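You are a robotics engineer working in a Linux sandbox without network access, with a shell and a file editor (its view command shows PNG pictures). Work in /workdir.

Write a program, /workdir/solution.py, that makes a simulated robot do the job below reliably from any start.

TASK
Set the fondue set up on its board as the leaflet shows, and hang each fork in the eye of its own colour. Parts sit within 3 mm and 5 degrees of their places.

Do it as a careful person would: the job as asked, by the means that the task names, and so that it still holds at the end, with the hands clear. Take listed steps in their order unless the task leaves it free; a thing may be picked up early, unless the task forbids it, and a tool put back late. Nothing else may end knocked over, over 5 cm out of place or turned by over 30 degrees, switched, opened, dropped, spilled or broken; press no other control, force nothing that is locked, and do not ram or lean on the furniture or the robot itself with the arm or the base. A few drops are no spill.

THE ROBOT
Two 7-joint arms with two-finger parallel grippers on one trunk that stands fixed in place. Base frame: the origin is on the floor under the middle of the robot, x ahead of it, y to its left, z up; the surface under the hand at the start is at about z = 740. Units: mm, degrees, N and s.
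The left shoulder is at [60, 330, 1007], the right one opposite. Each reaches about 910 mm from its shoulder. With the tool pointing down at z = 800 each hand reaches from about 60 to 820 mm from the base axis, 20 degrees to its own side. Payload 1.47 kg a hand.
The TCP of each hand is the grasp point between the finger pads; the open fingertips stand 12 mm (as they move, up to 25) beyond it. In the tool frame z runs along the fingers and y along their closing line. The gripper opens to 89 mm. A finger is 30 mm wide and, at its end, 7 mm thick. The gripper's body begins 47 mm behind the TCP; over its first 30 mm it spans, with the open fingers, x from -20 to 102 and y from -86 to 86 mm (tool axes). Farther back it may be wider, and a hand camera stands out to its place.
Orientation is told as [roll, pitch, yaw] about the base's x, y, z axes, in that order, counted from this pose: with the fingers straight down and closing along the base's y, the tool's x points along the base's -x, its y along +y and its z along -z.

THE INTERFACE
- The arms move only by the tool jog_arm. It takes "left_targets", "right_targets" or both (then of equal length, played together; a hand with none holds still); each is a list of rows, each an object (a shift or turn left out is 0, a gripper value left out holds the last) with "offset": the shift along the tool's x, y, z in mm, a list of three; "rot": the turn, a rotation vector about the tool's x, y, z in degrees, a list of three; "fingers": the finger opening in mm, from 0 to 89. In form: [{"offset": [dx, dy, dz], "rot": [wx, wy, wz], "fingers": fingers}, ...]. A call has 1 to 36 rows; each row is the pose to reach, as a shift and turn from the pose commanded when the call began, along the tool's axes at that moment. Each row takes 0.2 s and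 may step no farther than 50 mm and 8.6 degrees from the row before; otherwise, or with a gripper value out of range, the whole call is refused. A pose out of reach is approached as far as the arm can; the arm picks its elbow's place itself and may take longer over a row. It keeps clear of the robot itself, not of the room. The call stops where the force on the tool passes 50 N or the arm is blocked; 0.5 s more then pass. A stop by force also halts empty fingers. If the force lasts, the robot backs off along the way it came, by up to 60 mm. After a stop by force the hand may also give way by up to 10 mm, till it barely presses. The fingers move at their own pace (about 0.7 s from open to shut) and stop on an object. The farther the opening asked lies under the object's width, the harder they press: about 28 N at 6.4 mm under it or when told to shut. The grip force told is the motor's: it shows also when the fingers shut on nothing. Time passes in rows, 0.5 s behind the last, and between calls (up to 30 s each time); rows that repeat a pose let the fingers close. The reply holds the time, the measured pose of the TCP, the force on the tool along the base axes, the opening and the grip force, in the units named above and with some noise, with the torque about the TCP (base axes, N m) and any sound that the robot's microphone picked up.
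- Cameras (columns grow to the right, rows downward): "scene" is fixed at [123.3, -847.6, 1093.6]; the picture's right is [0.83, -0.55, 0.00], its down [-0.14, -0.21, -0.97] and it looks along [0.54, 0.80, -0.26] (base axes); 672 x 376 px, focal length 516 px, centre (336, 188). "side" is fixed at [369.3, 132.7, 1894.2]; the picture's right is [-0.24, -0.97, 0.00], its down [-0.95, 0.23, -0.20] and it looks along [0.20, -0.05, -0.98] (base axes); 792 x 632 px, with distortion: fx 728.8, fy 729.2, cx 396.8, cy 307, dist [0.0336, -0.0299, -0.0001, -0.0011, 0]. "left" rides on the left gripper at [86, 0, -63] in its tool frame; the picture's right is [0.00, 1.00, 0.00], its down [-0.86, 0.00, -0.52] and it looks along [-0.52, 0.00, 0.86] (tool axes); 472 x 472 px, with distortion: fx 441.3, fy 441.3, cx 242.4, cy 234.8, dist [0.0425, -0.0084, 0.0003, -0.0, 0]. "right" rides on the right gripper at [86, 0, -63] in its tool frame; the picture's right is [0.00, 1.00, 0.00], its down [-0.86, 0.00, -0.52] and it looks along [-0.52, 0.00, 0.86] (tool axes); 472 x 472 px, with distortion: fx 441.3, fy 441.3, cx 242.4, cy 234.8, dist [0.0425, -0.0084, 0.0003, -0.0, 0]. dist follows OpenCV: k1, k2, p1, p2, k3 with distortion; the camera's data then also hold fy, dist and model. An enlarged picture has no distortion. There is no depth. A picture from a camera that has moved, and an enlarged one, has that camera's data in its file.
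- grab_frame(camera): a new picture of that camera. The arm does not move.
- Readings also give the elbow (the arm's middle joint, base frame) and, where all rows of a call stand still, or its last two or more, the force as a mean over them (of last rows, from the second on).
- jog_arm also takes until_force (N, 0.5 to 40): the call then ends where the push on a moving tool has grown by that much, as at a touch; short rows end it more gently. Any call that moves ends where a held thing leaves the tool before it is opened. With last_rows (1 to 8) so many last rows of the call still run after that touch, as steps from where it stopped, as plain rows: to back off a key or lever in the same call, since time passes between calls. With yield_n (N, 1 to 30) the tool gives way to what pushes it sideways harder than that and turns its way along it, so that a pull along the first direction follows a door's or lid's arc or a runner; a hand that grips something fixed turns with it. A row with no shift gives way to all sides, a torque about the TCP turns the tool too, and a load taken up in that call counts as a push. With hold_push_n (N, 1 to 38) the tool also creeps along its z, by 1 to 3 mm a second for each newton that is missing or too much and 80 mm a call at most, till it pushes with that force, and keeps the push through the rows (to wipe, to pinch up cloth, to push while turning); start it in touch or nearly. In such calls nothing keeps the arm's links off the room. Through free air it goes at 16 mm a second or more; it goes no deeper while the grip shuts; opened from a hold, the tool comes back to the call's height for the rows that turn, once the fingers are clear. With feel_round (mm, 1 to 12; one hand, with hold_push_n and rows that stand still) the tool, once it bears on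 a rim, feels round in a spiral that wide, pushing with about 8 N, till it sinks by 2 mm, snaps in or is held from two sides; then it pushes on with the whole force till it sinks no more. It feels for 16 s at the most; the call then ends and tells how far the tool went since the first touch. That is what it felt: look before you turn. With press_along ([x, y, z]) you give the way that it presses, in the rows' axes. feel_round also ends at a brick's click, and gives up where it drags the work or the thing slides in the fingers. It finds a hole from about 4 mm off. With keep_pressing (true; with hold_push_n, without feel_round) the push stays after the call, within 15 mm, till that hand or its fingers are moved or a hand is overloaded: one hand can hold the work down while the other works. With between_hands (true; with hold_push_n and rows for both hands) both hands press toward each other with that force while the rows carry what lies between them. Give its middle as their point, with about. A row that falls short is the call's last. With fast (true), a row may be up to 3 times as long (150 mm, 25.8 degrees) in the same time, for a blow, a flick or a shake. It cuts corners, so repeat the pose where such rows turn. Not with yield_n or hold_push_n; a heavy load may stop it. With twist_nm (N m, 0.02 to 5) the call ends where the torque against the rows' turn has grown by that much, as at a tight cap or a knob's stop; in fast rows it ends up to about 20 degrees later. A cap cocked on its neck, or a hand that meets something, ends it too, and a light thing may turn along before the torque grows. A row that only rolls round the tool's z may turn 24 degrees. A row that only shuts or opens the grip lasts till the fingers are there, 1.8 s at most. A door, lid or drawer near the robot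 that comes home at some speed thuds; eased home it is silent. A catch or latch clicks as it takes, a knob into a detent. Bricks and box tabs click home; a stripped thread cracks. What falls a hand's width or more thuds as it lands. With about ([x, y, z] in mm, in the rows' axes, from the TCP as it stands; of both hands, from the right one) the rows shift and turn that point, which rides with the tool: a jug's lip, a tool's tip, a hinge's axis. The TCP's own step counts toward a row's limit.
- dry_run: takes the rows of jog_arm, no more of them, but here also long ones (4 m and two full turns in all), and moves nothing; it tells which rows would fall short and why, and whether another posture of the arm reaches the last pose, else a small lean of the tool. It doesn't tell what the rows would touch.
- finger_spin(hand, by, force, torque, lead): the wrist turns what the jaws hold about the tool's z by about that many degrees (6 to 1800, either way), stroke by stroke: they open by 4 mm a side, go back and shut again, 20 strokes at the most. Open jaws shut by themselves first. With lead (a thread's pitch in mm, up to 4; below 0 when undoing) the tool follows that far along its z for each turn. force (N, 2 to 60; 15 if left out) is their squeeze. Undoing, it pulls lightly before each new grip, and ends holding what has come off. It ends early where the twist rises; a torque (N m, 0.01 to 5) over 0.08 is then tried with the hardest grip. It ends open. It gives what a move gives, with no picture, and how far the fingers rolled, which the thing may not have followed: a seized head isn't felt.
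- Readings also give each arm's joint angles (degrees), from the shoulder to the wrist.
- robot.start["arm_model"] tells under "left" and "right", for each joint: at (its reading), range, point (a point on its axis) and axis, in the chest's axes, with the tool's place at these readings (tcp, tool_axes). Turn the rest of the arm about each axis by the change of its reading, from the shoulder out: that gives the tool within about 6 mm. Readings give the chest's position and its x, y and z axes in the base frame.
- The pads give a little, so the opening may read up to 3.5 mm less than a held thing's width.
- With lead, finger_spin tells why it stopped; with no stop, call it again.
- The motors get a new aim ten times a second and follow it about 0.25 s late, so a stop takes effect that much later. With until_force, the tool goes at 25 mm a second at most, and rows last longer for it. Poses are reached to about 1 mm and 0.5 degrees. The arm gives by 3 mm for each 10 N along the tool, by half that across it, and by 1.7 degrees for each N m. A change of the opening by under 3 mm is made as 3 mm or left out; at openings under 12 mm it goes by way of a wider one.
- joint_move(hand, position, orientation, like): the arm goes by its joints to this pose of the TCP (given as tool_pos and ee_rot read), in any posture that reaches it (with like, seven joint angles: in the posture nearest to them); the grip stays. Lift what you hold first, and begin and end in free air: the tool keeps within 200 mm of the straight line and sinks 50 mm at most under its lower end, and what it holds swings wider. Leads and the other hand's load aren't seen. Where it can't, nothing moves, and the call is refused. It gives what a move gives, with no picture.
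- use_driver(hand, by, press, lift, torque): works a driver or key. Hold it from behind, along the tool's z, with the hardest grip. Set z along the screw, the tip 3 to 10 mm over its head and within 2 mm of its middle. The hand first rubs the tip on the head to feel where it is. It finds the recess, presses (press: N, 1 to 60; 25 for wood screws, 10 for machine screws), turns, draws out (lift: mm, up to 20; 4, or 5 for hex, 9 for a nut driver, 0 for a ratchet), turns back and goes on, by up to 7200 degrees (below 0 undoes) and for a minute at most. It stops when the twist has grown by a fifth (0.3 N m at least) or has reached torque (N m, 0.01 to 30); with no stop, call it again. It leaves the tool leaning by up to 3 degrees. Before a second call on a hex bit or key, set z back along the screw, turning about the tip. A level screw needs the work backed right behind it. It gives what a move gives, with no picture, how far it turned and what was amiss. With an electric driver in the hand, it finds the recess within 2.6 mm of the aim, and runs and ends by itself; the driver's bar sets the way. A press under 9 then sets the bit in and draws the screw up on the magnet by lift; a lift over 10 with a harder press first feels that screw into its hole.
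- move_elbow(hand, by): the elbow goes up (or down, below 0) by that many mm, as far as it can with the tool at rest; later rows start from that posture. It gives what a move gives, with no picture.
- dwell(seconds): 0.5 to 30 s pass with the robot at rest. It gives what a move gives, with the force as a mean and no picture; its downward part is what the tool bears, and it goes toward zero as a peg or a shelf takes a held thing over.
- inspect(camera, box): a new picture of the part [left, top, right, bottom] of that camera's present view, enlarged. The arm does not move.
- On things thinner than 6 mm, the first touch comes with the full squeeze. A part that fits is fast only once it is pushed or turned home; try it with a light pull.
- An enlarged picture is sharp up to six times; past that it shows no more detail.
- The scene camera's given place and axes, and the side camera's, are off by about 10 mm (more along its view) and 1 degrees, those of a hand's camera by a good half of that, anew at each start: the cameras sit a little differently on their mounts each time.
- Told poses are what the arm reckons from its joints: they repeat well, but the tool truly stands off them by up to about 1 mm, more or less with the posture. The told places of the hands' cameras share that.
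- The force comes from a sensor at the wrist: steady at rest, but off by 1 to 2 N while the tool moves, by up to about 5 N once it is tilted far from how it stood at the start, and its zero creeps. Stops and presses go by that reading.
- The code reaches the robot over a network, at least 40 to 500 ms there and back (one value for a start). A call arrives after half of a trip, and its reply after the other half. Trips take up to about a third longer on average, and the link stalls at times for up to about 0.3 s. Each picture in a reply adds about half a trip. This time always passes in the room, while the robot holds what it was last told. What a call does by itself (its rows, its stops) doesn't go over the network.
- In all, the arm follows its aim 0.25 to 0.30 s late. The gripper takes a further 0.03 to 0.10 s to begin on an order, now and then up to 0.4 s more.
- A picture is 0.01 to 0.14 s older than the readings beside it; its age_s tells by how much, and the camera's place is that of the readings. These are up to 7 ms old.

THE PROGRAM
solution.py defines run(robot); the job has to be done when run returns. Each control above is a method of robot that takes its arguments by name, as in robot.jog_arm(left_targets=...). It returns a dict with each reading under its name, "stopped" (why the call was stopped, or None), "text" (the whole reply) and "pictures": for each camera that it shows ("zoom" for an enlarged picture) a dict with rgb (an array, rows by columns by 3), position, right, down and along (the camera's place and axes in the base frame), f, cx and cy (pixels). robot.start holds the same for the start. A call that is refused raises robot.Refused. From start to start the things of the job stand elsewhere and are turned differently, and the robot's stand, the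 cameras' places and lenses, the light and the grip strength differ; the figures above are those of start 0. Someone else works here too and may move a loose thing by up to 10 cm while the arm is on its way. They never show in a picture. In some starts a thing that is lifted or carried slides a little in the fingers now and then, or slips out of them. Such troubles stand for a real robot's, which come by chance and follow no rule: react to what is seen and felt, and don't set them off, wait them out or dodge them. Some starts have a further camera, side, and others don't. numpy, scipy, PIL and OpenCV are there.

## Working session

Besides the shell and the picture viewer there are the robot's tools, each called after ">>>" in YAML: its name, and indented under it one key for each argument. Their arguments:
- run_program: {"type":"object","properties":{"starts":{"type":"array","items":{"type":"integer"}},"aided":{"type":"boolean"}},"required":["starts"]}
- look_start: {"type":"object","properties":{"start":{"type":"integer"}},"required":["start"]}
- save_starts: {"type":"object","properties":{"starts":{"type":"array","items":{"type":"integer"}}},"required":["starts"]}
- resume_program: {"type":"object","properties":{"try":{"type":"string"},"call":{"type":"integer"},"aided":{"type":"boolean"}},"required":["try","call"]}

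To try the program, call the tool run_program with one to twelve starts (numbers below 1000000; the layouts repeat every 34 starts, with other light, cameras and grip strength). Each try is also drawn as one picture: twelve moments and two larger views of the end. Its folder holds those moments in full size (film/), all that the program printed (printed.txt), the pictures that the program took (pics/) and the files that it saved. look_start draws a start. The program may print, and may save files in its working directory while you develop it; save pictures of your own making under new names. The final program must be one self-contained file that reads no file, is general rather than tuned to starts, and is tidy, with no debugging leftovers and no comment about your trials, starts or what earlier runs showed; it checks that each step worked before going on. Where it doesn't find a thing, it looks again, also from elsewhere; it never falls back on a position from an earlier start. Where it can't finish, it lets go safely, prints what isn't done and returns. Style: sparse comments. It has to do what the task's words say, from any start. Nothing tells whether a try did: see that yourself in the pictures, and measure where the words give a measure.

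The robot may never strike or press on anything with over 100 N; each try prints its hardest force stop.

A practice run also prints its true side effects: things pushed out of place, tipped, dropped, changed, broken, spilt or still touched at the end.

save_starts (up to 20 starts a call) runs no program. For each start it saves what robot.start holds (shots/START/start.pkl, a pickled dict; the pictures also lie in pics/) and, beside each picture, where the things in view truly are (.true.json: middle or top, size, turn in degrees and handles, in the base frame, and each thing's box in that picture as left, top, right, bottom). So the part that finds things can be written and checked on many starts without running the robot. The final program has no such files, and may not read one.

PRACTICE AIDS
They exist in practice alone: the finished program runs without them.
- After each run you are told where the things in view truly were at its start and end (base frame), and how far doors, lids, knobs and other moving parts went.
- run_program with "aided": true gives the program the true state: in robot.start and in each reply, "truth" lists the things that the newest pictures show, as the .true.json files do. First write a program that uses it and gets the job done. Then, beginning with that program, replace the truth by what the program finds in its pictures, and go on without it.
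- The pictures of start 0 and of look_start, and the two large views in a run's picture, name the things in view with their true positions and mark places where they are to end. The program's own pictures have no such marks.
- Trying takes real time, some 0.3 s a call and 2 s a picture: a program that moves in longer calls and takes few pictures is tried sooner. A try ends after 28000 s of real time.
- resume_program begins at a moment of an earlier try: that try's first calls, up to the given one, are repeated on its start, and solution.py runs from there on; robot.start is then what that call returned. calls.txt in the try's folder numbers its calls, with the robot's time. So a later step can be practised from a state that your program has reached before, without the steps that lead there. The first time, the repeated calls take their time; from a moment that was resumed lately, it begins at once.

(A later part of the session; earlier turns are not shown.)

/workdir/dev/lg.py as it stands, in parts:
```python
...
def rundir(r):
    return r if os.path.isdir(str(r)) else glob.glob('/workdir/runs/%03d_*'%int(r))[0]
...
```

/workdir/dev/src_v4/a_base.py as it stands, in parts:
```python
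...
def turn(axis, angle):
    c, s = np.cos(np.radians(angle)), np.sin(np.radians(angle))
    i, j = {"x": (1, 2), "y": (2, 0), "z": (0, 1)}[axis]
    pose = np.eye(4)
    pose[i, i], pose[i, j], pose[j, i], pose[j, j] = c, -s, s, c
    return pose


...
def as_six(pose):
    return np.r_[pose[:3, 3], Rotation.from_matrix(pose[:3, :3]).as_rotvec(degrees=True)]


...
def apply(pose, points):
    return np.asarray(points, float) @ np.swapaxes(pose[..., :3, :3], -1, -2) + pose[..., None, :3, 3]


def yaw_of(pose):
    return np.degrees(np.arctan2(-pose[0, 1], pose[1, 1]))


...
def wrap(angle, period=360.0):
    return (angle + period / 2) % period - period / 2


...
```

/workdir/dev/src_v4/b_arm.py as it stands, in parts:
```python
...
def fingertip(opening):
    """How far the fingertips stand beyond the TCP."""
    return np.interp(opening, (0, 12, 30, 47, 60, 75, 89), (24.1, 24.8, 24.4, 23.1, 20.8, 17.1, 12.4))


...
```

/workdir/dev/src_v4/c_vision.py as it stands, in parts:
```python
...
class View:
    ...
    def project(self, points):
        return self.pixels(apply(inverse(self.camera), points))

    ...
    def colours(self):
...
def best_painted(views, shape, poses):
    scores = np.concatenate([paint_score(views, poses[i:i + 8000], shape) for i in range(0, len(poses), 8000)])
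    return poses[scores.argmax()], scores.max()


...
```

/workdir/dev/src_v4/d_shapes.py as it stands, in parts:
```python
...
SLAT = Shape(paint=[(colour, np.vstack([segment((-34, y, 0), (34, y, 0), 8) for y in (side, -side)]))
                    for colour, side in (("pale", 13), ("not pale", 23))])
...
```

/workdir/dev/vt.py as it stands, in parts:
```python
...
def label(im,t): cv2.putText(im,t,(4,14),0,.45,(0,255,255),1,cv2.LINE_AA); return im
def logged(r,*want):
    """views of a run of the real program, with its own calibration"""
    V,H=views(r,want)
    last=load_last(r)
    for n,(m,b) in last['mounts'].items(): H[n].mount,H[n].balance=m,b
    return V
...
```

>>> run_program:
  starts: [73,74,75,76,77,78]
  aided: true

```text
start 73: the program ran to its end; ended at 1058 s after 582 calls; force stops 0; side effects: none; picture: runs/024_start73/film.png
truly, at the start (base frame, mm): fondue board middle [579.0, -56.0, 812.0], turned -92.0 degrees; stove leg middle [614.0, -295.0, 785.0], turned -71.0 degrees; stove leg middle [627.0, -333.0, 785.0], turned -71.0 degrees; stove leg middle [640.0, -371.0, 785.0], turned -71.0 degrees; burner bowl middle [396.0, 28.0, 753.0], turned 110.0 degrees; fuel tin middle [398.0, -79.0, 756.0], turned -44.0 degrees; burner cover middle [377.0, -168.0, 747.0], turned -23.0 degrees; burner snuffer middle [389.0, -548.0, 752.0], turned 157.0 degrees; stove ring middle [377.0, 219.0, 756.0], turned -103.0 degrees; fondue pot middle [554.0, 392.0, 775.0], turned 0.0 degrees; splash guard middle [549.0, 197.0, 753.0], turned -101.0 degrees; red fondue fork middle [405.0, -364.0, 761.0], turned -93.0 degrees; yellow fondue fork middle [410.0, -262.0, 761.0], turned -93.0 degrees; green fondue fork middle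 [401.0, -432.0, 761.0], turned -93.0 degrees; blue fondue fork middle [407.0, -330.0, 761.0], turned -93.0 degrees; white fondue fork middle [408.0, -296.0, 761.0], turned -93.0 degrees
truly, at the end (base frame, mm): fondue board middle [579.0, -56.0, 812.0], turned -92.0 degrees; stove leg middle [643.0, 3.0, 800.0], turned -45.0 degrees; stove leg middle [552.0, 60.0, 800.0], turned -33.0 degrees; stove leg middle [548.0, -47.0, 800.0], turned -66.0 degrees; burner bowl middle [581.0, 5.0, 773.0], turned 120.0 degrees; fuel tin middle [582.0, 5.0, 780.0], turned -26.0 degrees; burner cover middle [581.0, 6.0, 793.0], turned -20.0 degrees; burner snuffer middle [582.0, 6.0, 806.0], turned -136.0 degrees; stove ring middle [591.0, 5.0, 834.0], turned -92.0 degrees; fondue pot middle [552.0, 6.0, 864.0], turned -91.0 degrees; splash guard middle [582.0, 5.0, 901.0], turned -58.0 degrees; red fondue fork middle [574.0, -193.0, 862.0], turned 120.0 degrees; yellow fondue fork middle [606.0, -175.0, 862.0], turned 121.0 degrees; green fondue fork middle [607.0, -140.0, 862.0], turned 124.0 degrees; blue fondue fork middle [577.0, -121.0, 862.0], turned 112.0 degrees; white fondue fork middle [545.0, -136.0, 862.0], turned 97.0 degrees
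[104]   SETBACK look burner_cover in pick: the fingers met something 8 mm short of it 
[117]   found burner cover loose rel [ 151.7 -147.4  -46. ] lean 0.0 yaw 92.3 err[-0.1 -0.1 -0. ] 
[273]   found pot loose rel [-0.4  0.4  0. ] lean 0.0 yaw 2.8 err[-0.2  0.1  1. ] 
[357]    [stopped] stopped in row 4 (right hand): the arm was blocked (arm near the robot's bo moved [ -8. 170.  30.] gap 22.8
[357]   SETBACK look yellow_fork in pick: the fingers met something 34 mm short of it 
[370]   found yellow fork loose rel [  94.  -248.9 -159. ] lean 90.0 yaw 89.3 err[ 0.1 -0.4 -0. ] 
[439]   SETBACK look red_fork in confirm: it is not as it was 0.91/0.40
[468]   found red fork loose rel [ 178.  -218.8 -159. ] lean 90.0 yaw 89.2 err[-0.1 -0.3 -0. ] 
[505]   SETBACK look white_fork in pick: it has been moved 
[520]   found white fork loose rel [ 162.7 -186.4 -159. ] lean 90.0 yaw 89.0 err[ 0.9  0.9 -0. ] 
The fondue set is up.
rss 510 time 1058

start 74: the program ran to its end; ended at 739 s after 405 calls; force stops 0; side effects: none; picture: runs/024_start74/film.png
truly, at the start (base frame, mm): fondue board middle [677.0, 96.0, 812.0], turned -91.0 degrees; stove leg middle [742.0, -132.0, 785.0], turned -113.0 degrees; stove leg middle [726.0, -169.0, 785.0], turned -113.0 degrees; stove leg middle [710.0, -205.0, 785.0], turned -113.0 degrees; burner bowl middle [523.0, 19.0, 753.0], turned 76.0 degrees; fuel tin middle [507.0, 105.0, 756.0], turned -151.0 degrees; burner cover middle [410.0, -15.0, 747.0], turned 71.0 degrees; burner snuffer middle [776.0, -358.0, 752.0], turned -4.0 degrees; stove ring middle [484.0, 340.0, 756.0], turned -87.0 degrees; fondue pot middle [494.0, 562.0, 775.0], turned 171.0 degrees; splash guard middle [722.0, 380.0, 753.0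], turned -86.0 degrees; red fondue fork middle [549.0, -231.0, 761.0], turned -85.0 degrees; yellow fondue fork middle [540.0, -130.0, 761.0], turned -85.0 degrees; green fondue fork middle [554.0, -299.0, 761.0], turned -85.0 degrees; blue fondue fork middle [546.0, -197.0, 761.0], turned -85.0 degrees; white fondue fork middle [543.0, -163.0, 761.0], turned -85.0 degrees
truly, at the end (base frame, mm): fondue board middle [677.0, 96.0, 812.0], turned -91.0 degrees; stove leg middle [648.0, 213.0, 800.0], turned -117.0 degrees; stove leg middle [646.0, 105.0, 800.0], turned -150.0 degrees; stove leg middle [740.0, 158.0, 800.0], turned -89.0 degrees; burner bowl middle [679.0, 159.0, 773.0], turned 125.0 degrees; fuel tin middle [679.0, 159.0, 780.0], turned -140.0 degrees; burner cover middle [679.0, 159.0, 793.0], turned 100.0 degrees; burner snuffer middle [678.0, 159.0, 806.0], turned 36.0 degrees; stove ring middle [688.0, 158.0, 834.0], turned -91.0 degrees; fondue pot middle [647.0, 160.0, 864.0], turned -91.0 degrees; splash guard middle [678.0, 160.0, 901.0], turned -106.0 degrees; red fondue fork middle [675.0, -40.0, 862.0], turned 74.0 degrees; yellow fondue fork middle [707.0, -22.0, 862.0], turned 92.0 degrees; green fondue fork middle [707.0, 14.0, 862.0], turned 49.0 degrees; blue fondue fork middle [677.0, 33.0, 862.0], turned 49.0 degrees; white fondue fork middle [644.0, 15.0, 862.0], turned 47.0 degrees
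The fondue set is up.
rss 500 time 739

start 75: the program ran to its end; ended at 972 s after 518 calls; force stops 0; side effects: none; picture: runs/024_start75/film.png
truly, at the start (base frame, mm): fondue board middle [657.0, -5.0, 812.0], turned -89.0 degrees; stove leg middle [704.0, -238.0, 785.0], turned -67.0 degrees; stove leg middle [720.0, -275.0, 785.0], turned -67.0 degrees; stove leg middle [736.0, -312.0, 785.0], turned -67.0 degrees; burner bowl middle [441.0, 37.0, 753.0], turned 0.0 degrees; fuel tin middle [455.0, -165.0, 756.0], turned -128.0 degrees; burner cover middle [433.0, -63.0, 747.0], turned -149.0 degrees; burner snuffer middle [894.0, -239.0, 752.0], turned -16.0 degrees; stove ring middle [508.0, 256.0, 756.0], turned -97.0 degrees; fondue pot middle [751.0, 465.0, 775.0], turned -43.0 degrees; splash guard middle [698.0, 251.0, 753.0], turned -89.0 degrees; red fondue fork middle [553.0, -361.0, 761.0], turned -91.0 degrees; yellow fondue fork middle [555.0, -259.0, 761.0], turned -91.0 degrees; green fondue fork middle [551.0, -429.0, 761.0], turned -91.0 degrees; blue fondue fork middle [554.0, -327.0, 761.0], turned -91.0 degrees; white fondue fork middle [555.0, -293.0, 761.0], turned -91.0 degrees
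truly, at the end (base frame, mm): fondue board middle [719.0, -31.0, 812.0], turned -89.0 degrees; stove leg middle [685.0, 84.0, 800.0], turned -41.0 degrees; stove leg middle [687.0, -23.0, 800.0], turned -76.0 degrees; stove leg middle [779.0, 32.0, 800.0], turned -71.0 degrees; burner bowl middle [717.0, 30.0, 773.0], turned 13.0 degrees; fuel tin middle [718.0, 30.0, 780.0], turned -102.0 degrees; burner cover middle [718.0, 30.0, 793.0], turned -127.0 degrees; burner snuffer middle [718.0, 31.0, 806.0], turned 7.0 degrees; stove ring middle [713.0, 22.0, 834.0], turned 151.0 degrees; fondue pot middle [688.0, 31.0, 864.0], turned -87.0 degrees; splash guard middle [718.0, 30.0, 901.0], turned -106.0 degrees; red fondue fork middle [723.0, -167.0, 862.0], turned 89.0 degrees; yellow fondue fork middle [753.0, -148.0, 862.0], turned 120.0 degrees; green fondue fork middle [753.0, -111.0, 862.0], turned 92.0 degrees; blue fondue fork middle [721.0, -94.0, 862.0], turned 125.0 degrees; white fondue fork middle [690.0, -113.0, 862.0], turned 94.0 degrees
[261]   lower hover pot HIGH 8.1 [-0.5, 0.6, -0.2]
[267]   lower hover pot HIGH 8.1 [-0.9, -0.1, -0.7]
[274]   SETBACK hover pot in deliver: it does not go in 
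[281]   set down pot [772.2 486.5 740. ] lean 0
[304]   found pot loose rel [ -75.2 -461.3  -90. ] lean 0.0 yaw 52.7 err[-0.7  0.5 -0. ] 
The fondue set is up.
rss 500 time 972

start 76: the program ran to its end; ended at 945 s after 535 calls; force stops 0; side effects: none; picture: runs/024_start76/film.png
truly, at the start (base frame, mm): fondue board middle [610.0, -100.0, 812.0], turned -90.0 degrees; stove leg middle [677.0, -316.0, 785.0], turned -88.0 degrees; stove leg middle [679.0, -356.0, 785.0], turned -88.0 degrees; stove leg middle [681.0, -396.0, 785.0], turned -88.0 degrees; burner bowl middle [434.0, -168.0, 753.0], turned -147.0 degrees; fuel tin middle [414.0, -256.0, 756.0], turned 55.0 degrees; burner cover middle [406.0, -53.0, 747.0], turned 62.0 degrees; burner snuffer middle [705.0, -504.0, 752.0], turned 46.0 degrees; stove ring middle [454.0, 153.0, 756.0], turned -108.0 degrees; fondue pot middle [678.0, 395.0, 775.0], turned 93.0 degrees; splash guard middle [640.0, 168.0, 753.0], turned -99.0 degrees; red fondue fork middle [518.0, -477.0, 761.0], turned -94.0 degrees; yellow fondue fork middle [525.0, -375.0, 761.0], turned -94.0 degrees; green fondue fork middle [513.0, -545.0, 761.0], turned -94.0 degrees; blue fondue fork middle [520.0, -443.0, 761.0], turned -94.0 degrees; white fondue fork middle [522.0, -409.0, 761.0], turned -94.0 degrees
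truly, at the end (base frame, mm): fondue board middle [610.0, -100.0, 812.0], turned -90.0 degrees; stove leg middle [579.0, 16.0, 800.0], turned -56.0 degrees; stove leg middle [579.0, -92.0, 800.0], turned -90.0 degrees; stove leg middle [672.0, -38.0, 800.0], turned -56.0 degrees; burner bowl middle [610.0, -38.0, 773.0], turned -128.0 degrees; fuel tin middle [610.0, -39.0, 780.0], turned 79.0 degrees; burner cover middle [610.0, -38.0, 793.0], turned 67.0 degrees; burner snuffer middle [611.0, -38.0, 806.0], turned 89.0 degrees; stove ring middle [405.0, 132.0, 753.0], turned -40.0 degrees; fondue pot middle [678.0, 395.0, 775.0], turned 93.0 degrees; splash guard middle [640.0, 168.0, 753.0], turned -99.0 degrees; red fondue fork middle [518.0, -477.0, 761.0], turned -94.0 degrees; yellow fondue fork middle [525.0, -375.0, 761.0], turned -94.0 degrees; green fondue fork middle [513.0, -545.0, 761.0], turned -94.0 degrees; blue fondue fork middle [520.0, -443.0, 761.0], turned -94.0 degrees; white fondue fork middle [522.0, -409.0, 761.0], turned -94.0 degrees
aw 52.6 err[-0.2  0.2 -1.5] 
[264]   SETBACK look stove_ring in pick: the fingers met something 11 mm short of it 
[276]   found stove ring loose rel [-158.3 -214.9  -82.9] lean 6.9 yaw 52.5 err[-0.2  0.1 -1.9] 
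[288]   SETBACK look stove_ring in pick: the fingers met something 12 mm short of it 
[301]   found stove ring loose rel [-159.6 -213.7  -82.5] lean 7.3 yaw 52.2 err[ 1.1  0.3 -1.5] 
[309]   SETBACK look stove_ring in pick: the fingers met something 11 mm short of it 
[322]   found stove ring loose rel [-159.8 -213.7  -82.4] lean 7.4 yaw 52.1 err[ 1.1  0.5 -1.4] 
[332]   SETBACK look stove_ring in pick: the fingers met something 11 mm short of it 
[344]   found stove ring loose rel [-159.7 -214.2  -82.9] lean 7.0 yaw 52.0 err[ 0.6  0.4 -1.9] 
[353]   SETBACK look stove_ring in pick: the fingers met something 12 mm short of it 
[365]   found stove ring loose rel [-159.7 -214.3  -82.9] lean 7.0 yaw 52.0 err[ 0.5  0.4 -1.9] 
[377]   SETBACK look stove_ring in pick: the fingers met something 12 mm short of it 
[390]   found stove ring loose rel [-159.8 -213.6  -82.3] lean 7.3 yaw 52.1 err[ 1.2  0.5 -1.3] 
[398]   SETBACK look stove_ring in pick: the fingers met something 11 mm short of it 
[411]   found stove ring loose rel [-160.3 -213.3  -82.4] lean 7.3 yaw 51.8 err[ 0.5  0.  -1.4] 
[424]   SETBACK look stove_ring in pick: the fingers met something 9 mm short of it 
[436]   found stove ring loose rel [-160.  -213.9  -82.8] lean 7.1 yaw 51.7 err[-0.1 -0.3 -1.8] 
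[445]   SETBACK look stove_ring in pick: the fingers met something 8 mm short of it 
[457]   found stove ring loose rel [-160.3 -213.7  -83. ] lean 7.0 yaw 51.7 err[ 0.1 -0.  -2. ] 
[469]   SETBACK look stove_ring in pick: the fingers met something 8 mm short of it 
[482]   found stove ring loose rel [-162.4 -211.5  -82.5] lean 7.2 yaw 49.9 err[ 0.5 -0.2 -0.5] 
[490]   SETBACK look stove_ring in pick: the fingers met something 11 mm short of it 
[503]   found stove ring loose rel [-163.1 -211.1  -82.3] lean 7.3 yaw 49.6 err[ 1.   0.6 -1.3] 
[512]   SETBACK look stove_ring in confirm: it is not as it was 0.38/0.85
[524]   found stove ring loose rel [-162.8 -211.7  -82.9] lean 7.0 yaw 49.6 err[ 0.4  0.3 -1.9] 
[533]   SETBACK look stove_ring in pick: the fingers met something 11 mm short of it 
The stove ring is not in place: the fingers met something 11 mm short of it
Not done: stove ring, pot, splash guard, green fork, yellow fork, blue fork, red fork, white fork, purple fork
rss 491 time 945

start 77: the program ran to its end; ended at 801 s after 441 calls; force stops 0; side effects: none; picture: runs/024_start77/film.png
truly, at the start (base frame, mm): fondue board middle [646.0, -11.0, 812.0], turned -92.0 degrees; stove leg middle [738.0, -238.0, 785.0], turned -92.0 degrees; stove leg middle [736.0, -278.0, 785.0], turned -92.0 degrees; stove leg middle [735.0, -318.0, 785.0], turned -92.0 degrees; burner bowl middle [497.0, 100.0, 753.0], turned 159.0 degrees; fuel tin middle [512.0, -105.0, 756.0], turned -98.0 degrees; burner cover middle [427.0, -103.0, 747.0], turned 157.0 degrees; burner snuffer middle [607.0, -467.0, 752.0], turned 34.0 degrees; stove ring middle [510.0, 244.0, 756.0], turned -79.0 degrees; fondue pot middle [706.0, 444.0, 775.0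], turned 101.0 degrees; splash guard middle [733.0, 261.0, 753.0], turned -83.0 degrees; red fondue fork middle [499.0, -324.0, 761.0], turned -80.0 degrees; yellow fondue fork middle [481.0, -223.0, 761.0], turned -80.0 degrees; green fondue fork middle [511.0, -391.0, 761.0], turned -80.0 degrees; blue fondue fork middle [493.0, -290.0, 761.0], turned -80.0 degrees; white fondue fork middle [487.0, -257.0, 761.0], turned -80.0 degrees
truly, at the end (base frame, mm): fondue board middle [646.0, -11.0, 812.0], turned -92.0 degrees; stove leg middle [615.0, -2.0, 800.0], turned -130.0 degrees; stove leg middle [620.0, 106.0, 800.0], turned -59.0 degrees; stove leg middle [710.0, 49.0, 800.0], turned -63.0 degrees; burner bowl middle [648.0, 51.0, 773.0], turned 161.0 degrees; fuel tin middle [649.0, 50.0, 780.0], turned -80.0 degrees; burner cover middle [648.0, 51.0, 793.0], turned -180.0 degrees; burner snuffer middle [649.0, 51.0, 806.0], turned 81.0 degrees; stove ring middle [658.0, 50.0, 834.0], turned -92.0 degrees; fondue pot middle [617.0, 51.0, 864.0], turned -91.0 degrees; splash guard middle [648.0, 50.0, 901.0], turned -103.0 degrees; red fondue fork middle [640.0, -148.0, 862.0], turned 122.0 degrees; yellow fondue fork middle [672.0, -131.0, 862.0], turned 108.0 degrees; green fondue fork middle [674.0, -95.0, 862.0], turned 96.0 degrees; blue fondue fork middle [642.0, -75.0, 862.0], turned 129.0 degrees; white fondue fork middle [611.0, -91.0, 862.0], turned 129.0 degrees
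The fondue set is up.
rss 491 time 801

start 78: the program ran to its end; ended at 804 s after 484 calls; force stops 0; side effects: none; picture: runs/024_start78/film.png
truly, at the start (base frame, mm): fondue board middle [646.0, -56.0, 812.0], turned -86.0 degrees; stove leg middle [744.0, -264.0, 785.0], turned -100.0 degrees; stove leg middle [737.0, -303.0, 785.0], turned -100.0 degrees; stove leg middle [730.0, -342.0, 785.0], turned -100.0 degrees; burner bowl middle [466.0, 13.0, 753.0], turned -169.0 degrees; fuel tin middle [441.0, -193.0, 756.0], turned -3.0 degrees; burner cover middle [471.0, -105.0, 747.0], turned 101.0 degrees; burner snuffer middle [702.0, -457.0, 752.0], turned -148.0 degrees; stove ring middle [500.0, 214.0, 756.0], turned -81.0 degrees; fondue pot middle [592.0, 414.0, 775.0], turned -70.0 degrees; splash guard middle [735.0, 211.0, 753.0], turned -105.0 degrees; red fondue fork middle [511.0, -372.0, 761.0], turned -105.0 degrees; yellow fondue fork middle [538.0, -274.0, 761.0], turned -105.0 degrees; green fondue fork middle [493.0, -438.0, 761.0], turned -105.0 degrees; blue fondue fork middle [520.0, -339.0, 761.0], turned -105.0 degrees; white fondue fork middle [529.0, -306.0, 761.0], turned -105.0 degrees
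truly, at the end (base frame, mm): fondue board middle [646.0, -56.0, 812.0], turned -86.0 degrees; stove leg middle [614.0, -50.0, 800.0], turned -109.0 degrees; stove leg middle [607.0, 58.0, 800.0], turned -67.0 degrees; stove leg middle [703.0, 11.0, 800.0], turned -71.0 degrees; burner bowl middle [641.0, 7.0, 773.0], turned -160.0 degrees; fuel tin middle [641.0, 6.0, 780.0], turned 23.0 degrees; burner cover middle [642.0, 6.0, 793.0], turned 178.0 degrees; burner snuffer middle [642.0, 6.0, 806.0], turned -107.0 degrees; stove ring middle [651.0, 7.0, 834.0], turned -86.0 degrees; fondue pot middle [612.0, 4.0, 865.0], turned -85.0 degrees; splash guard middle [642.0, 6.0, 902.0], turned -124.0 degrees; red fondue fork middle [656.0, -191.0, 862.0], turned 103.0 degrees; yellow fondue fork middle [685.0, -171.0, 862.0], turned 119.0 degrees; green fondue fork middle [683.0, -134.0, 862.0], turned 122.0 degrees; blue fondue fork middle [651.0, -120.0, 862.0], turned 125.0 degrees; white fondue fork middle [621.0, -139.0, 862.0], turned 124.0 degrees
[228]    [stopped] left the tool moved [ -0.   0. 107.] gap 0.0
[228]   SETBACK look pot in transfer: slip 
[242]   found pot loose rel [ -42.2 -463.4  -90. ] lean 0.0 yaw 31.1 err[-0.3  0.7  0. ] 
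[321]   SETBACK look green_fork in pick: the right hand fell short by 66 mm and 0 degr 
[334]   found green fork loose rel [ 268.6 -264.  -159. ] lean 90.0 yaw 70.7 err[ 0.8  0.6 -0. ] 
The fondue set is up.
rss 490 time 804
```

```bash
cd /workdir; grep -n "" runs/024_start76/out.txt | sed -n 50,90p | cut -c1-200
```

```text
50:[184 322s]   sight 0.55/1.00 0.54/1.00 0.61/1.00 held moved [ 0.1  0.1  0.1  0.  -0.  -0. ]  board [ 0.4 -0.1] 0.0 err[ 0.4 -0.7  0. ]
51:[186 329s]   lower 0.7 [0.1, -0.7, 0.4]
52:[189 332s]   verify leg 1 True 0.66/1.00 0.71/0.91 0.71/0.91 [ 0.2 -0.1 -0. ] err[ 0.2 -1.  -0. ]
53:[189 332s] leg 2 right tilt 12 margin 30
54:[194 338s]   confirm 0.80/0.97 err[ 1.  -0.5  0. ]
55:[196 339s]   confirm 0.74/0.94 err[ 0.9 -0.4  0. ]
56:[199 345s]   picked gap 12.1 force 27.9
57:[202 352s]   sight 0.52/0.98 0.52/0.98 0.66/1.00 held moved [ 0.  -0.2  0.3  0.1 -0.1 -0. ]  board [0.4 0.4] 0.1 err[ 0.5 -0.1 -0. ]
58:[204 356s]   sight 0.41/0.98 0.41/0.98 0.57/1.00 held moved [ 0.   0.2  0.1  0.1 -0.  -0. ]  board [0.5 0.3] 0.1 err[ 0.6 -0.3 -0. ]
59:[207 364s]   lower 0.4 [-0.2, -1.0, 0.4]
60:[210 367s]   verify leg 2 True 0.65/1.00 0.66/0.88 0.67/0.88 [-0.   0.2  0. ] err[ 0.7 -0.8 -0. ]
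61:[210 367s] leg 3 right tilt 12 margin 30
62:[215 375s]   confirm 0.84/0.97 err[ 0.6 -0.4  0. ]
63:[217 377s]   confirm 0.78/0.95 err[ 0.7 -0.6  0. ]
64:[220 383s]   picked gap 12.1 force 28.4
65:[223 390s]   sight 0.63/0.96 0.64/0.96 0.63/1.00 held moved [-0.1  0.2  0.8 -0.1 -0.  -0. ]  board [ 0.4 -0.2] -0.1 err[ 0.2 -0.8 -0. ]
66:[225 392s]   sight 0.57/0.97 0.57/0.97 0.49/1.00 held moved [ 0.1 -0.  -0.  -0.  -0.1  0. ]  board [ 0.6 -0.3] -0.1 err[ 0.4 -0.9 -0. ]
67:[227 399s]   lower 0.8 [-0.4, -0.1, -0.5]
68:[230 402s]   verify leg 3 True 0.61/1.00 0.65/0.87 0.65/0.87 [ 0.  -0.3 -0. ] err[-0.1 -0.2 -0. ]
69:[230 402s] stove ring right tilt 0 margin 24
70:[234 408s]   confirm 0.69/0.88 err[ 1.  -0.5  0. ]
71:[236 410s]   confirm 0.53/0.85 err[ 0.4 -0.7  0. ]
72:[239 416s]   picked gap 13.9 force 27.2
73:[240 419s]    [stopped] left the tool moved [ 55. -72. 153.] gap 0.0
74:[240 419s]   SETBACK look stove_ring in transfer: slip 
75:[254 441s]   examine stove ring 3 [397. 121. 758.] e0.73 p0.92 lean 7 err[-0.2  0.2 -1.5] 
76:[254 441s]   found stove ring loose rel [-158.4 -214.9  -82.5] lean 7.0 yaw 52.6 err[-0.2  0.2 -1.5] 
77:[254 441s] stove ring left tilt 7 margin 30
78:[260 450s]   confirm 0.65/0.78 err[ 0.1  0.2 -1.5]
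79:[262 453s]   confirm 0.47/0.75 err[-0.6 -0.2 -1.5]
80:[264 457s]   SETBACK look stove_ring in pick: the fingers met something 11 mm short of it 
81:[276 477s]   examine stove ring 4 [397. 119. 746.] e0.75 p0.94 lean 7 err[-0.2  0.1 -1.9] 
82:[276 477s]   found stove ring loose rel [-158.3 -214.9  -82.9] lean 6.9 yaw 52.5 err[-0.2  0.1 -1.9] 
83:[276 477s] stove ring right tilt 7 margin 30
84:[284 496s]   confirm 0.65/0.80 err[ 0.5  0.1 -1.9]
85:[286 498s]   confirm 0.52/0.79 err[ 0.3 -0.1 -1.9]
86:[288 502s]   SETBACK look stove_ring in pick: the fingers met something 12 mm short of it 
87:[301 524s]   examine stove ring 3 [397. 122. 758.] e0.71 p0.96 lean 7 err[ 1.1  0.3 -1.5] 
88:[301 524s]   found stove ring loose rel [-159.6 -213.7  -82.5] lean 7.3 yaw 52.2 err[ 1.1  0.3 -1.5] 
89:[301 524s] stove ring right tilt 7 margin 30
90:[305 533s]   confirm 0.65/0.82 err[ 1.3 -0.  -1.5]
```

View /workdir/runs/024_start76/film.png

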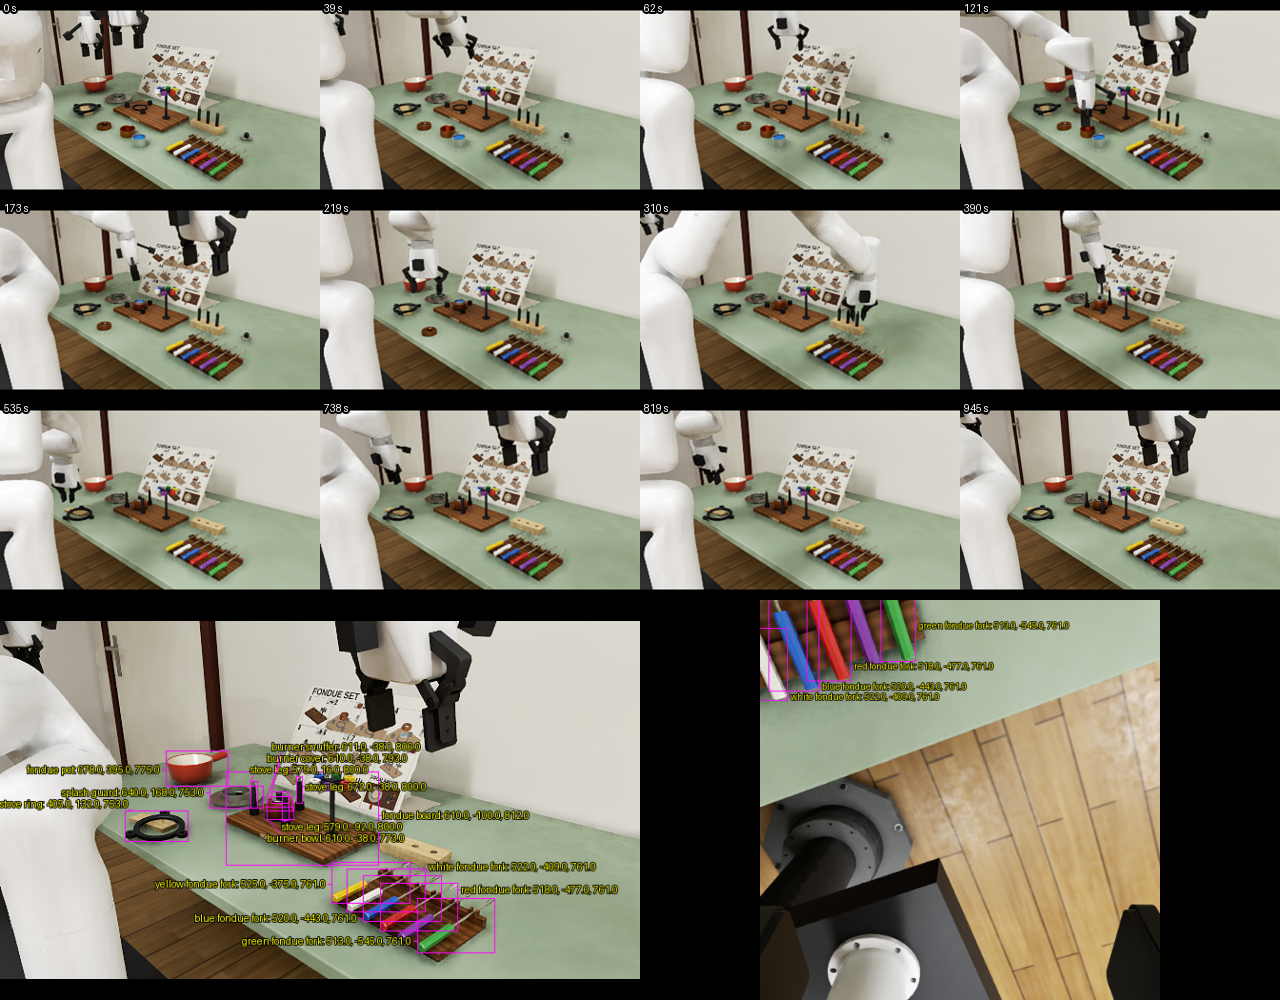

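```bash
cd /workdir/dev; cat > y14.py <<'E'
from vt import *
r=rundir(sys.argv[1]); calls=eval(sys.argv[2]); ims=[]
for v in logged(r,'look','examine','find'):
    if v.l['call'] not in calls: continue
    im=cv2.resize((v.rgb[...,::-1]**.8*255).astype(np.uint8),None,fx=1,fy=1); e=v.l['extra']
    if 'grip' in e:
        p=e['things'][v.tag.split()[1].replace('_',' ')][0]; tool=p@e['grip']; g=v.gap/2
        for s in (1,-1):
            P=v.project(apply(tool,[(x,s*y,fingertip(v.gap)) for x,y in ((15,g),(-15,g),(-15,g+7),(15,g+7))])); cv2.polylines(im,[P.round().astype(np.int32)],True,(0,0,255),1)
        print(v.l['call'],as_six(e['grip']),'tip z',apply(tool,[(x,0,fingertip(v.gap)) for x in (15,-15)])[:,2])
    ims.append(label(im,'%d %s'%(v.l['call'],v.tag)))
while len(ims)%3: ims.append(ims[0]*0)
cv2.imwrite('m.png',np.vstack([np.hstack(ims[i:i+3]) for i in range(0,len(ims),3)]))
E
python y14.py 024_start76 '(234,254,260,262,286,307,330,351,375)'; sed -n 90,130p ../runs/024_start76/out.txt | grep tilt
```

```text
[322 562s] stove ring left tilt 7 margin 30
[344 602s] stove ring left tilt 7 margin 28
[365 638s] stove ring right tilt 7 margin 30
[390 683s] stove ring right tilt 7 margin 30
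[411 721s] stove ring left tilt 16 margin 30
[436 766s] stove ring left tilt 18 margin 28Traceback (most recent call last):
  File "/workdir/dev/y14.py", line 2, in <module>
    r=rundir(sys.argv[1]); calls=eval(sys.argv[2]); ims=[]
  File "/workdir/dev/lg.py", line 3, in rundir
    return r if os.path.isdir(str(r)) else glob.glob('/workdir/runs/%03d_*'%int(r))[0]
                                                                            ~~~^^^
ValueError: invalid literal for int() with base 10: '024_start76'
```

View /workdir/dev/m.png

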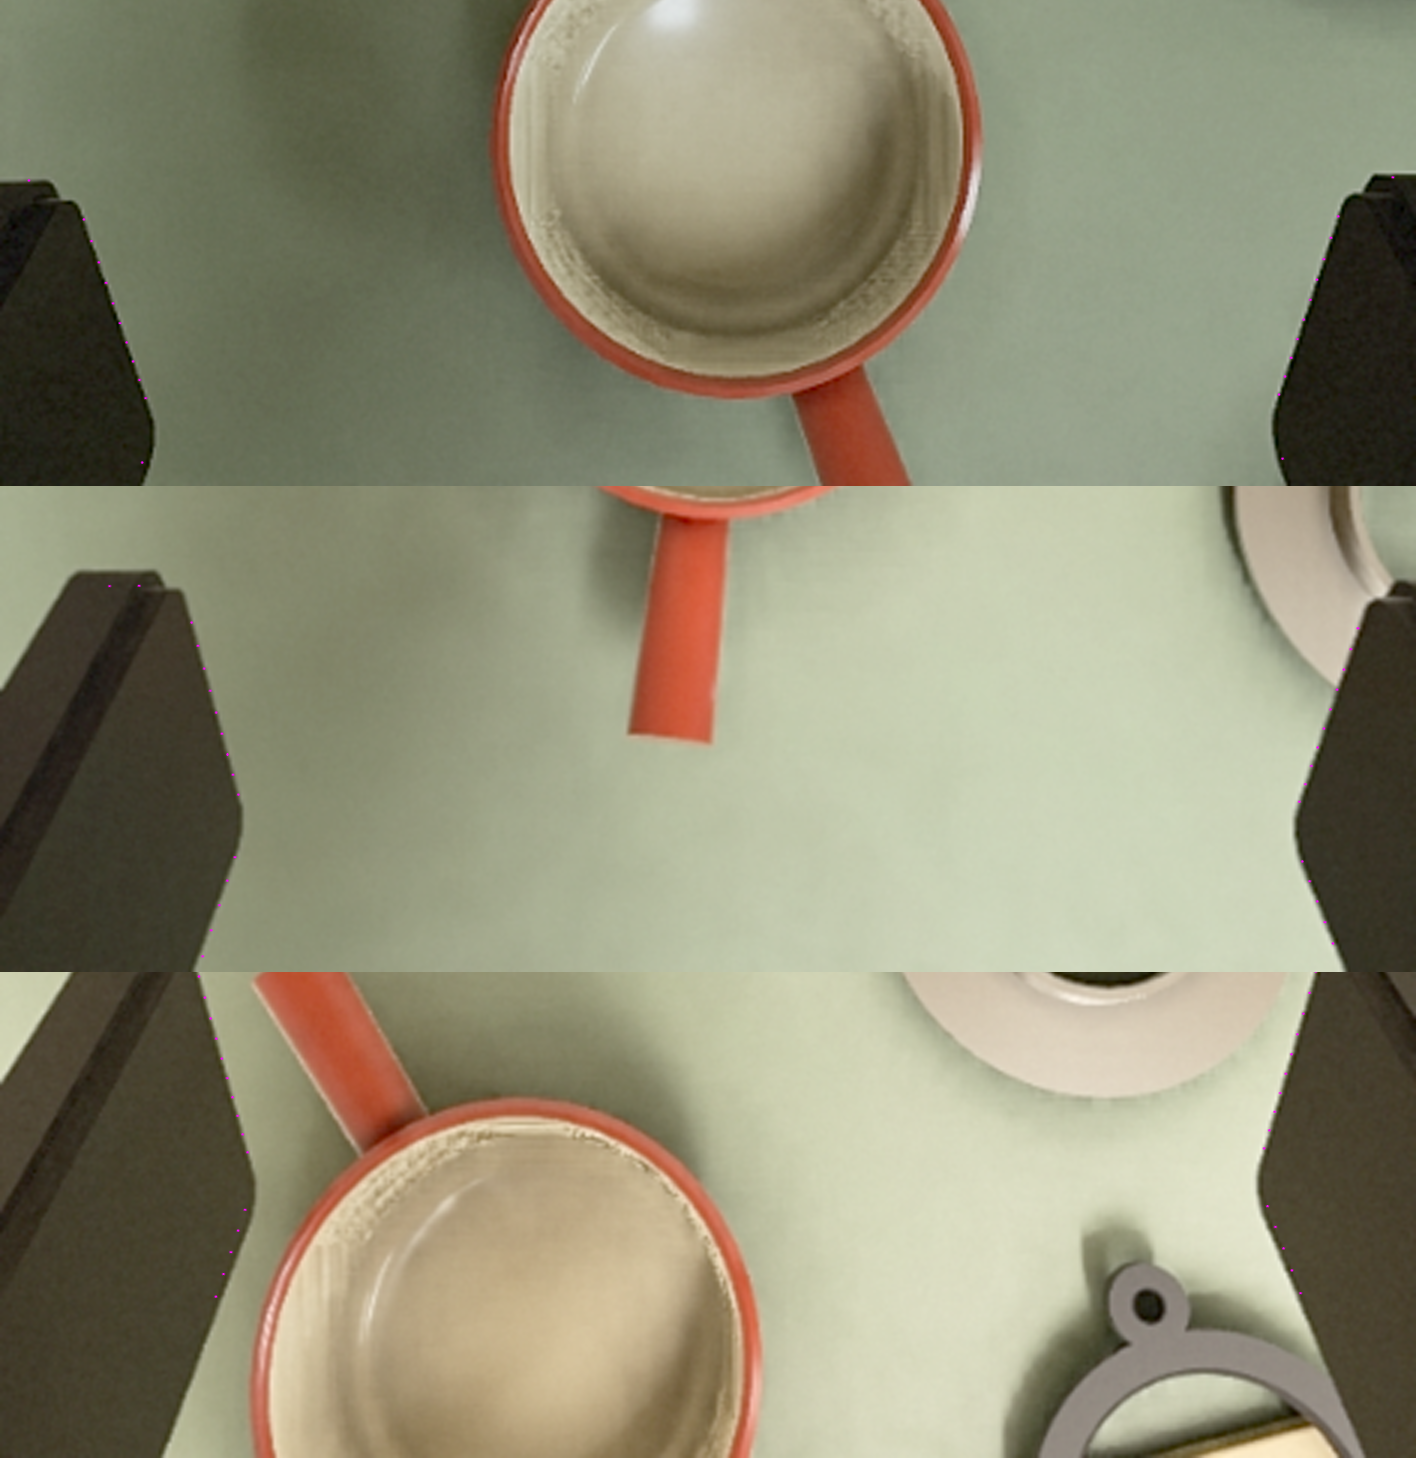

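```bash
cd /workdir/dev; python y14.py ../runs/024_start76 '(234,254,260,262,286,307,330,351,375)'
```

```text
234 [-40.01  23.1   15.73 155.88  90.     0.  ] tip z [743.26 743.26]
260 [ 40.01  23.1   15.73 155.88 -90.    -0.  ] tip z [744.31 741.95]
262 [ 40.01  23.1   15.73 155.88 -90.    -0.  ] tip z [744.31 741.95]
286 [ 40.01  23.1   15.73 155.88 -90.    -0.  ] tip z [743.82 741.48]
307 [ 32.67  32.67  15.73 166.3  -68.88  -0.  ] tip z [743.92 740.87]
330 [ 32.67  32.67  15.73 166.3  -68.88  -0.  ] tip z [744.09 741.02]
351 [  44.63   11.96   15.73  142.8  -109.58   -0.  ] tip z [744.22 742.5 ]
375 [  44.63   11.96   15.73  142.8  -109.58   -0.  ] tip z [744.25 742.65]
```

View /workdir/dev/m.png

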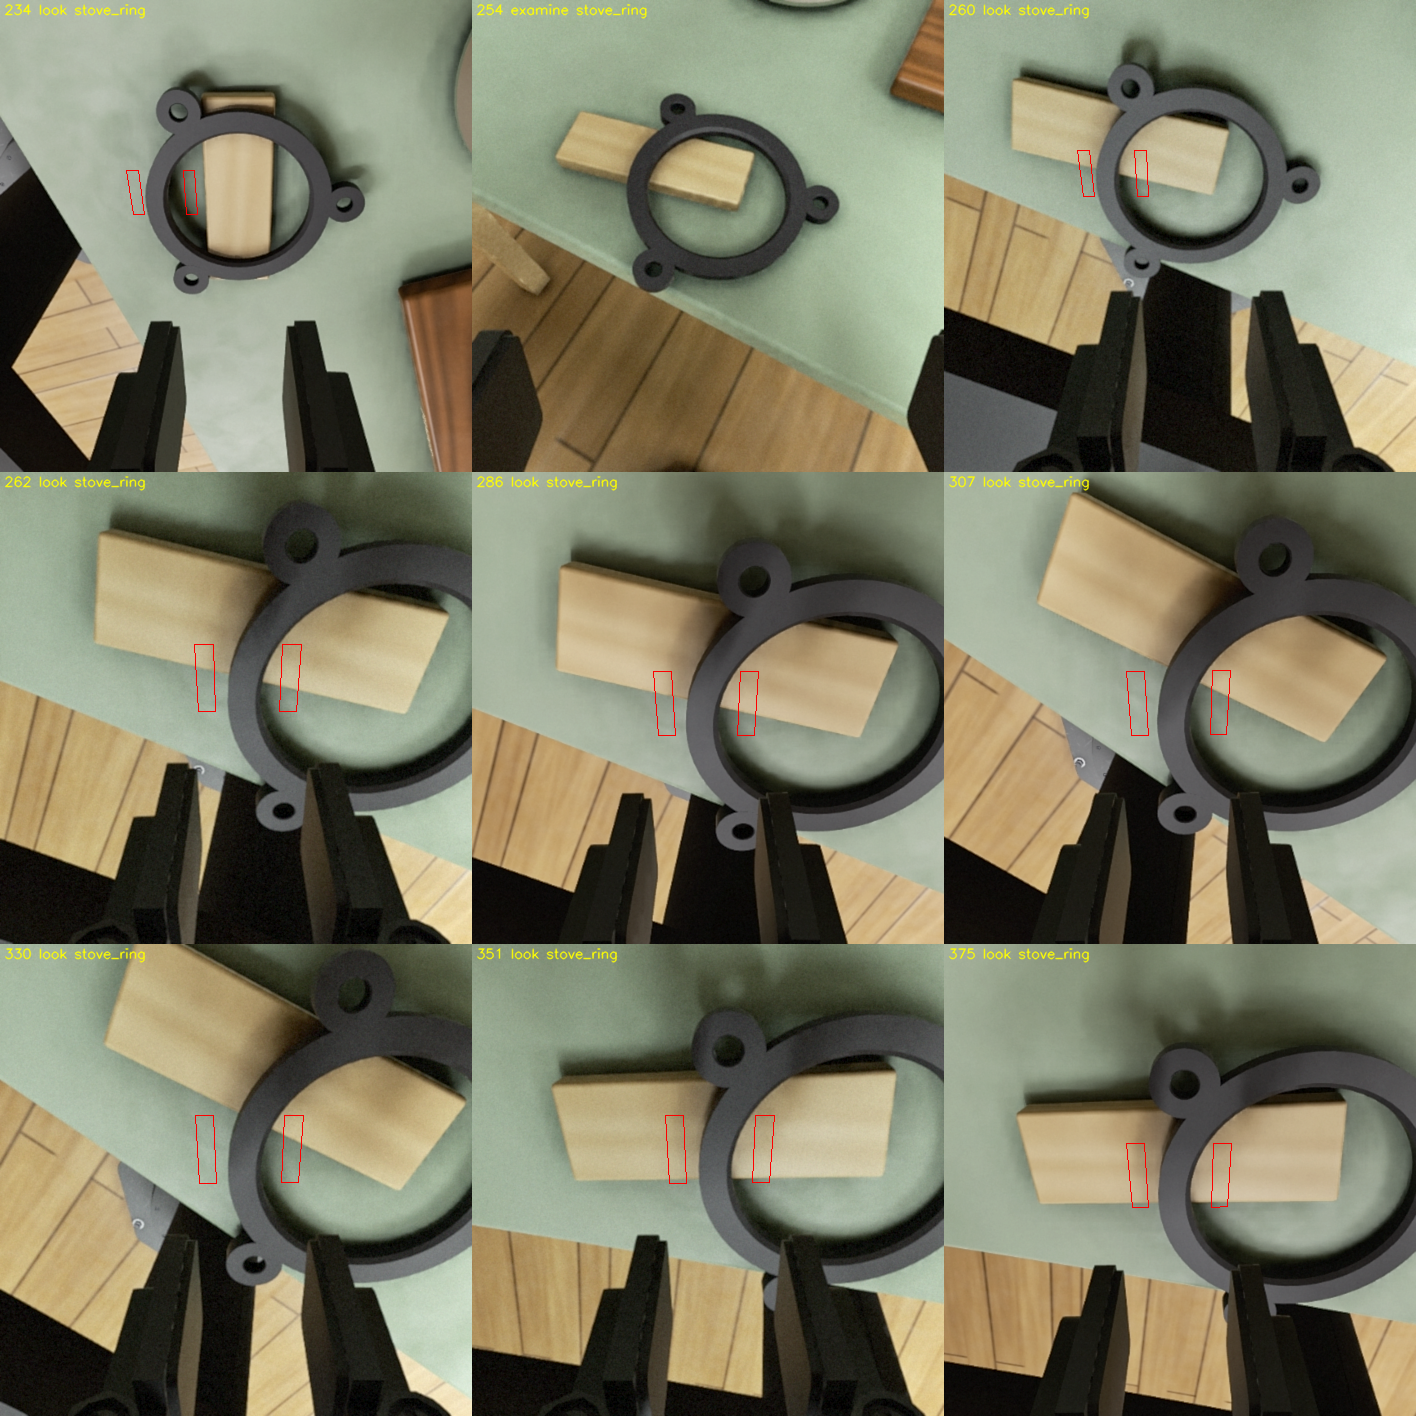

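```bash
cd /workdir/dev; cat > y15.py <<'E'
from vt import *
import glob
for r in sorted(glob.glob('/workdir/runs/02[34]*')):
  V=logged(r,'survey','look stove_ring'); S=[v for v in V if v.tag=='survey']; K=[v for v in V if v.tag!='survey']
  pose=K[0].l['extra']['things']['stove ring'][0]; out=[]
  for views in [S]+[[v] for v in K[:2]]:
    slat, score = best_painted(views, SLAT, np.array([pose @ turn("z", yaw) for yaw in range(0, 180, 3)]))
    out.append('%.2f %4.0f'%(score,wrap(yaw_of(slat),180)))
  print(r[-11:],pose[:3,3],'ring yaw %.0f'%yaw_of(pose),out)
  if r.endswith('76'):
    v=K[2]; ims=[]
    for v in K[:4]:
        im=(v.rgb[...,::-1]**.8*255).astype(np.uint8).copy(); s=best_painted(S, SLAT, np.array([pose @ turn("z", yaw) for yaw in range(0, 180, 3)]))[0]
        cv2.polylines(im,[v.project(apply(s,[(58,19,0),(58,-19,0),(-58,-19,0),(-58,19,0)])).round().astype(np.int32)],True,(0,0,255),1); ims+=[im]
    cv2.imwrite('m.png',np.vstack([np.hstack(ims),np.hstack([cv2.cvtColor(v.colours['pale'],8) for v in K[:4]])]))
E
python y15.py; cd ..; sed -n '/^\[9[0-9] /,/^\[12[0-9] /p' runs/024_start73/out.txt; sed -n '/^\[34[0-9] /,/^\[53[0-9] /p' runs/024_start73/out.txt | grep -v "sight\|lower"
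```

```text
023_start67 [518.09 335.9  752.  ] ring yaw 30 ['1.00  -90', '1.00  -90', '0.94   84']
023_start68 [474.85 261.28 752.  ] ring yaw 26 ['0.94   86', '1.00   86', '1.00   86']
023_start69 [448.   344.83 752.  ] ring yaw 43 ['0.76  -74', '0.97  -77', '1.00  -77']
023_start70 [497.95 201.28 752.  ] ring yaw 65 ['1.00  -55', '1.00  -55', '0.97  -58']
023_start71 [475.03 213.3  752.  ] ring yaw 33 ['1.00  -87', '1.00  -87', '0.98  -87']
023_start72 [357.63 352.68 752.  ] ring yaw 29 ['0.78  -85', '1.00   86', '0.97  -85']
024_start73 [367.67 222.34 752.  ] ring yaw 17 ['0.97   80', '0.91   80', '0.98   80']
024_start74 [473.17 341.28 752.  ] ring yaw 34 ['0.98  -83', '1.00  -89', '0.93  -89']
024_start75 [499.21 256.3  752.  ] ring yaw 23 ['1.00   83', '1.00   83', '0.98   83']
024_start76 [445.5  155.75 752.  ] ring yaw 12 ['1.00   72', '1.00   69', '0.99   69']
024_start77 [501.01 241.95 752.  ] ring yaw 41 ['0.99  -76', '1.00  -76', '0.91  -76']
024_start78 [490.63 213.1  752.  ] ring yaw 39 ['1.00  -78', '1.00  -84', '0.94  -84']
[90 168s]   sight 0.90/1.00 0.90/1.00 0.47/1.00 held moved [-0.1 -0.  -0.  -0.   0.1  0. ]  board [-0.4  0. ] -0.2 err[-1.6 -0.4  0. ]
[92 176s]   lower 0.5 [0.3, 0.5, 0.3]
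[95 179s]   verify fuel tin True 0.73/1.00 0.94/1.00 0.94/1.00 [0.5 0.4 0. ] err[-0.3 -0.  -0. ]
[95 179s] burner cover left tilt 0 margin 30
[100 185s]   confirm 0.94/0.99 err[0.5 0.2 0. ]
[102 188s]   confirm 0.88/1.00 err[0.3 0.2 0. ]
[104 192s]   SETBACK look burner_cover in pick: the fingers met something 8 mm short of it 
[117 216s]   examine burner cover 4 [ 427. -140.  744.] e0.98 p1.00 lean 0 err[-0.1 -0.1 -0. ] 
[117 216s]   found burner cover loose rel [ 151.7 -147.4  -46. ] lean 0.0 yaw 92.3 err[-0.1 -0.1 -0. ] 
[117 216s] burner cover right tilt 0 margin 30
[124 232s]   confirm 0.92/0.88 err[ 0.5 -0.5 -0. ]
[349 654s]   verify green fork True 0.66/1.00 0.64/0.99 0.64/0.99 [ 0.7 -0.7  0. ] err[-1.1 -0.3 58. ]
[349 654s] yellow fork right tilt 30 margin 20
[353 662s]   confirm 0.70/0.99 err[-0.8 -0.2  0. ]
[355 664s]   confirm 0.67/1.00 err[-0.8 -0.4  0. ]
[357 668s]    [stopped] stopped in row 4 (right hand): the arm was blocked (arm near the robot's bo moved [ -8. 170.  30.] gap 22.8
[357 668s]   SETBACK look yellow_fork in pick: the fingers met something 34 mm short of it 
[370 691s]   examine yellow fork 6 [ 352. -259.  761.] e0.81 p1.00 lean 90 err[ 0.1 -0.4 -0. ] 
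[370 691s]   found yellow fork loose rel [  94.  -248.9 -159. ] lean 90.0 yaw 89.3 err[ 0.1 -0.4 -0. ] 
[370 691s] yellow fork right tilt 30 margin 21
[377 708s]   confirm 0.72/0.95 err[-0.7  0.1 -0. ]
[379 711s]   confirm 0.68/1.00 err[-0.5 -0.4 -0. ]
[382 717s]   picked gap 12.9 force 27.4
[405 754s]   verify yellow fork True 0.61/1.00 0.58/1.00 0.58/1.00 [-0.5  0.3  0. ] err[-0.5 -0.2 58. ]
[405 754s] blue fork right tilt 26 margin 18
[410 762s]   confirm 0.66/1.00 err[-1.2 -0.1  0. ]
[412 764s]   confirm 0.65/1.00 err[-1.1  0.   0. ]
[415 771s]   picked gap 12.9 force 28.6
[435 806s]   verify blue fork True 0.65/1.00 0.60/1.00 0.60/1.00 [0.3 0.1 0. ] err[-0.7  0.3 58. ]
[435 806s] red fork right tilt 0 margin 13
[439 812s]   SETBACK look red_fork in confirm: it is not as it was 0.91/0.40
[468 846s]   examine red fork 6 [ 348. -361.  761.] e0.82 p1.00 lean 90 err[-0.1 -0.3 -0. ] 
[468 846s]   found red fork loose rel [ 178.  -218.8 -159. ] lean 90.0 yaw 89.2 err[-0.1 -0.3 -0. ] 
[468 846s] red fork right tilt 26 margin 11
[473 858s]   confirm 0.65/0.99 err[-0.8 -0.2 -0. ]
[475 860s]   confirm 0.69/1.00 err[-1.3  0.  -0. ]
[478 867s]   picked gap 12.9 force 28.2
[497 900s]   verify red fork True 0.59/1.00 0.55/1.00 0.55/1.00 [ 0.6 -0.2 -0. ] err[-0.9  0.1 58. ]
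[497 900s] white fork right tilt 30 margin 16
[503 912s]   confirm 0.53/0.80 err[10.2 -0.6  0. ]
[505 914s]   confirm 0.56/0.70 err[ 4.4 -0.3  0. ]
[505 914s]   SETBACK look white_fork in pick: it has been moved 
[520 941s]   examine white fork 6 [ 351. -293.  761.] e0.73 p1.00 lean 90 err[ 0.9  0.9 -0. ] 
[520 941s]   found white fork loose rel [ 162.7 -186.4 -159. ] lean 90.0 yaw 89.0 err[ 0.9  0.9 -0. ] 
[520 941s] white fork right tilt 26 margin 26
[528 958s]   confirm 0.70/0.79 err[-0.7  0.1 -0. ]
[530 960s]   confirm 0.72/0.70 err[-0.5 -0.2 -0. ]
```

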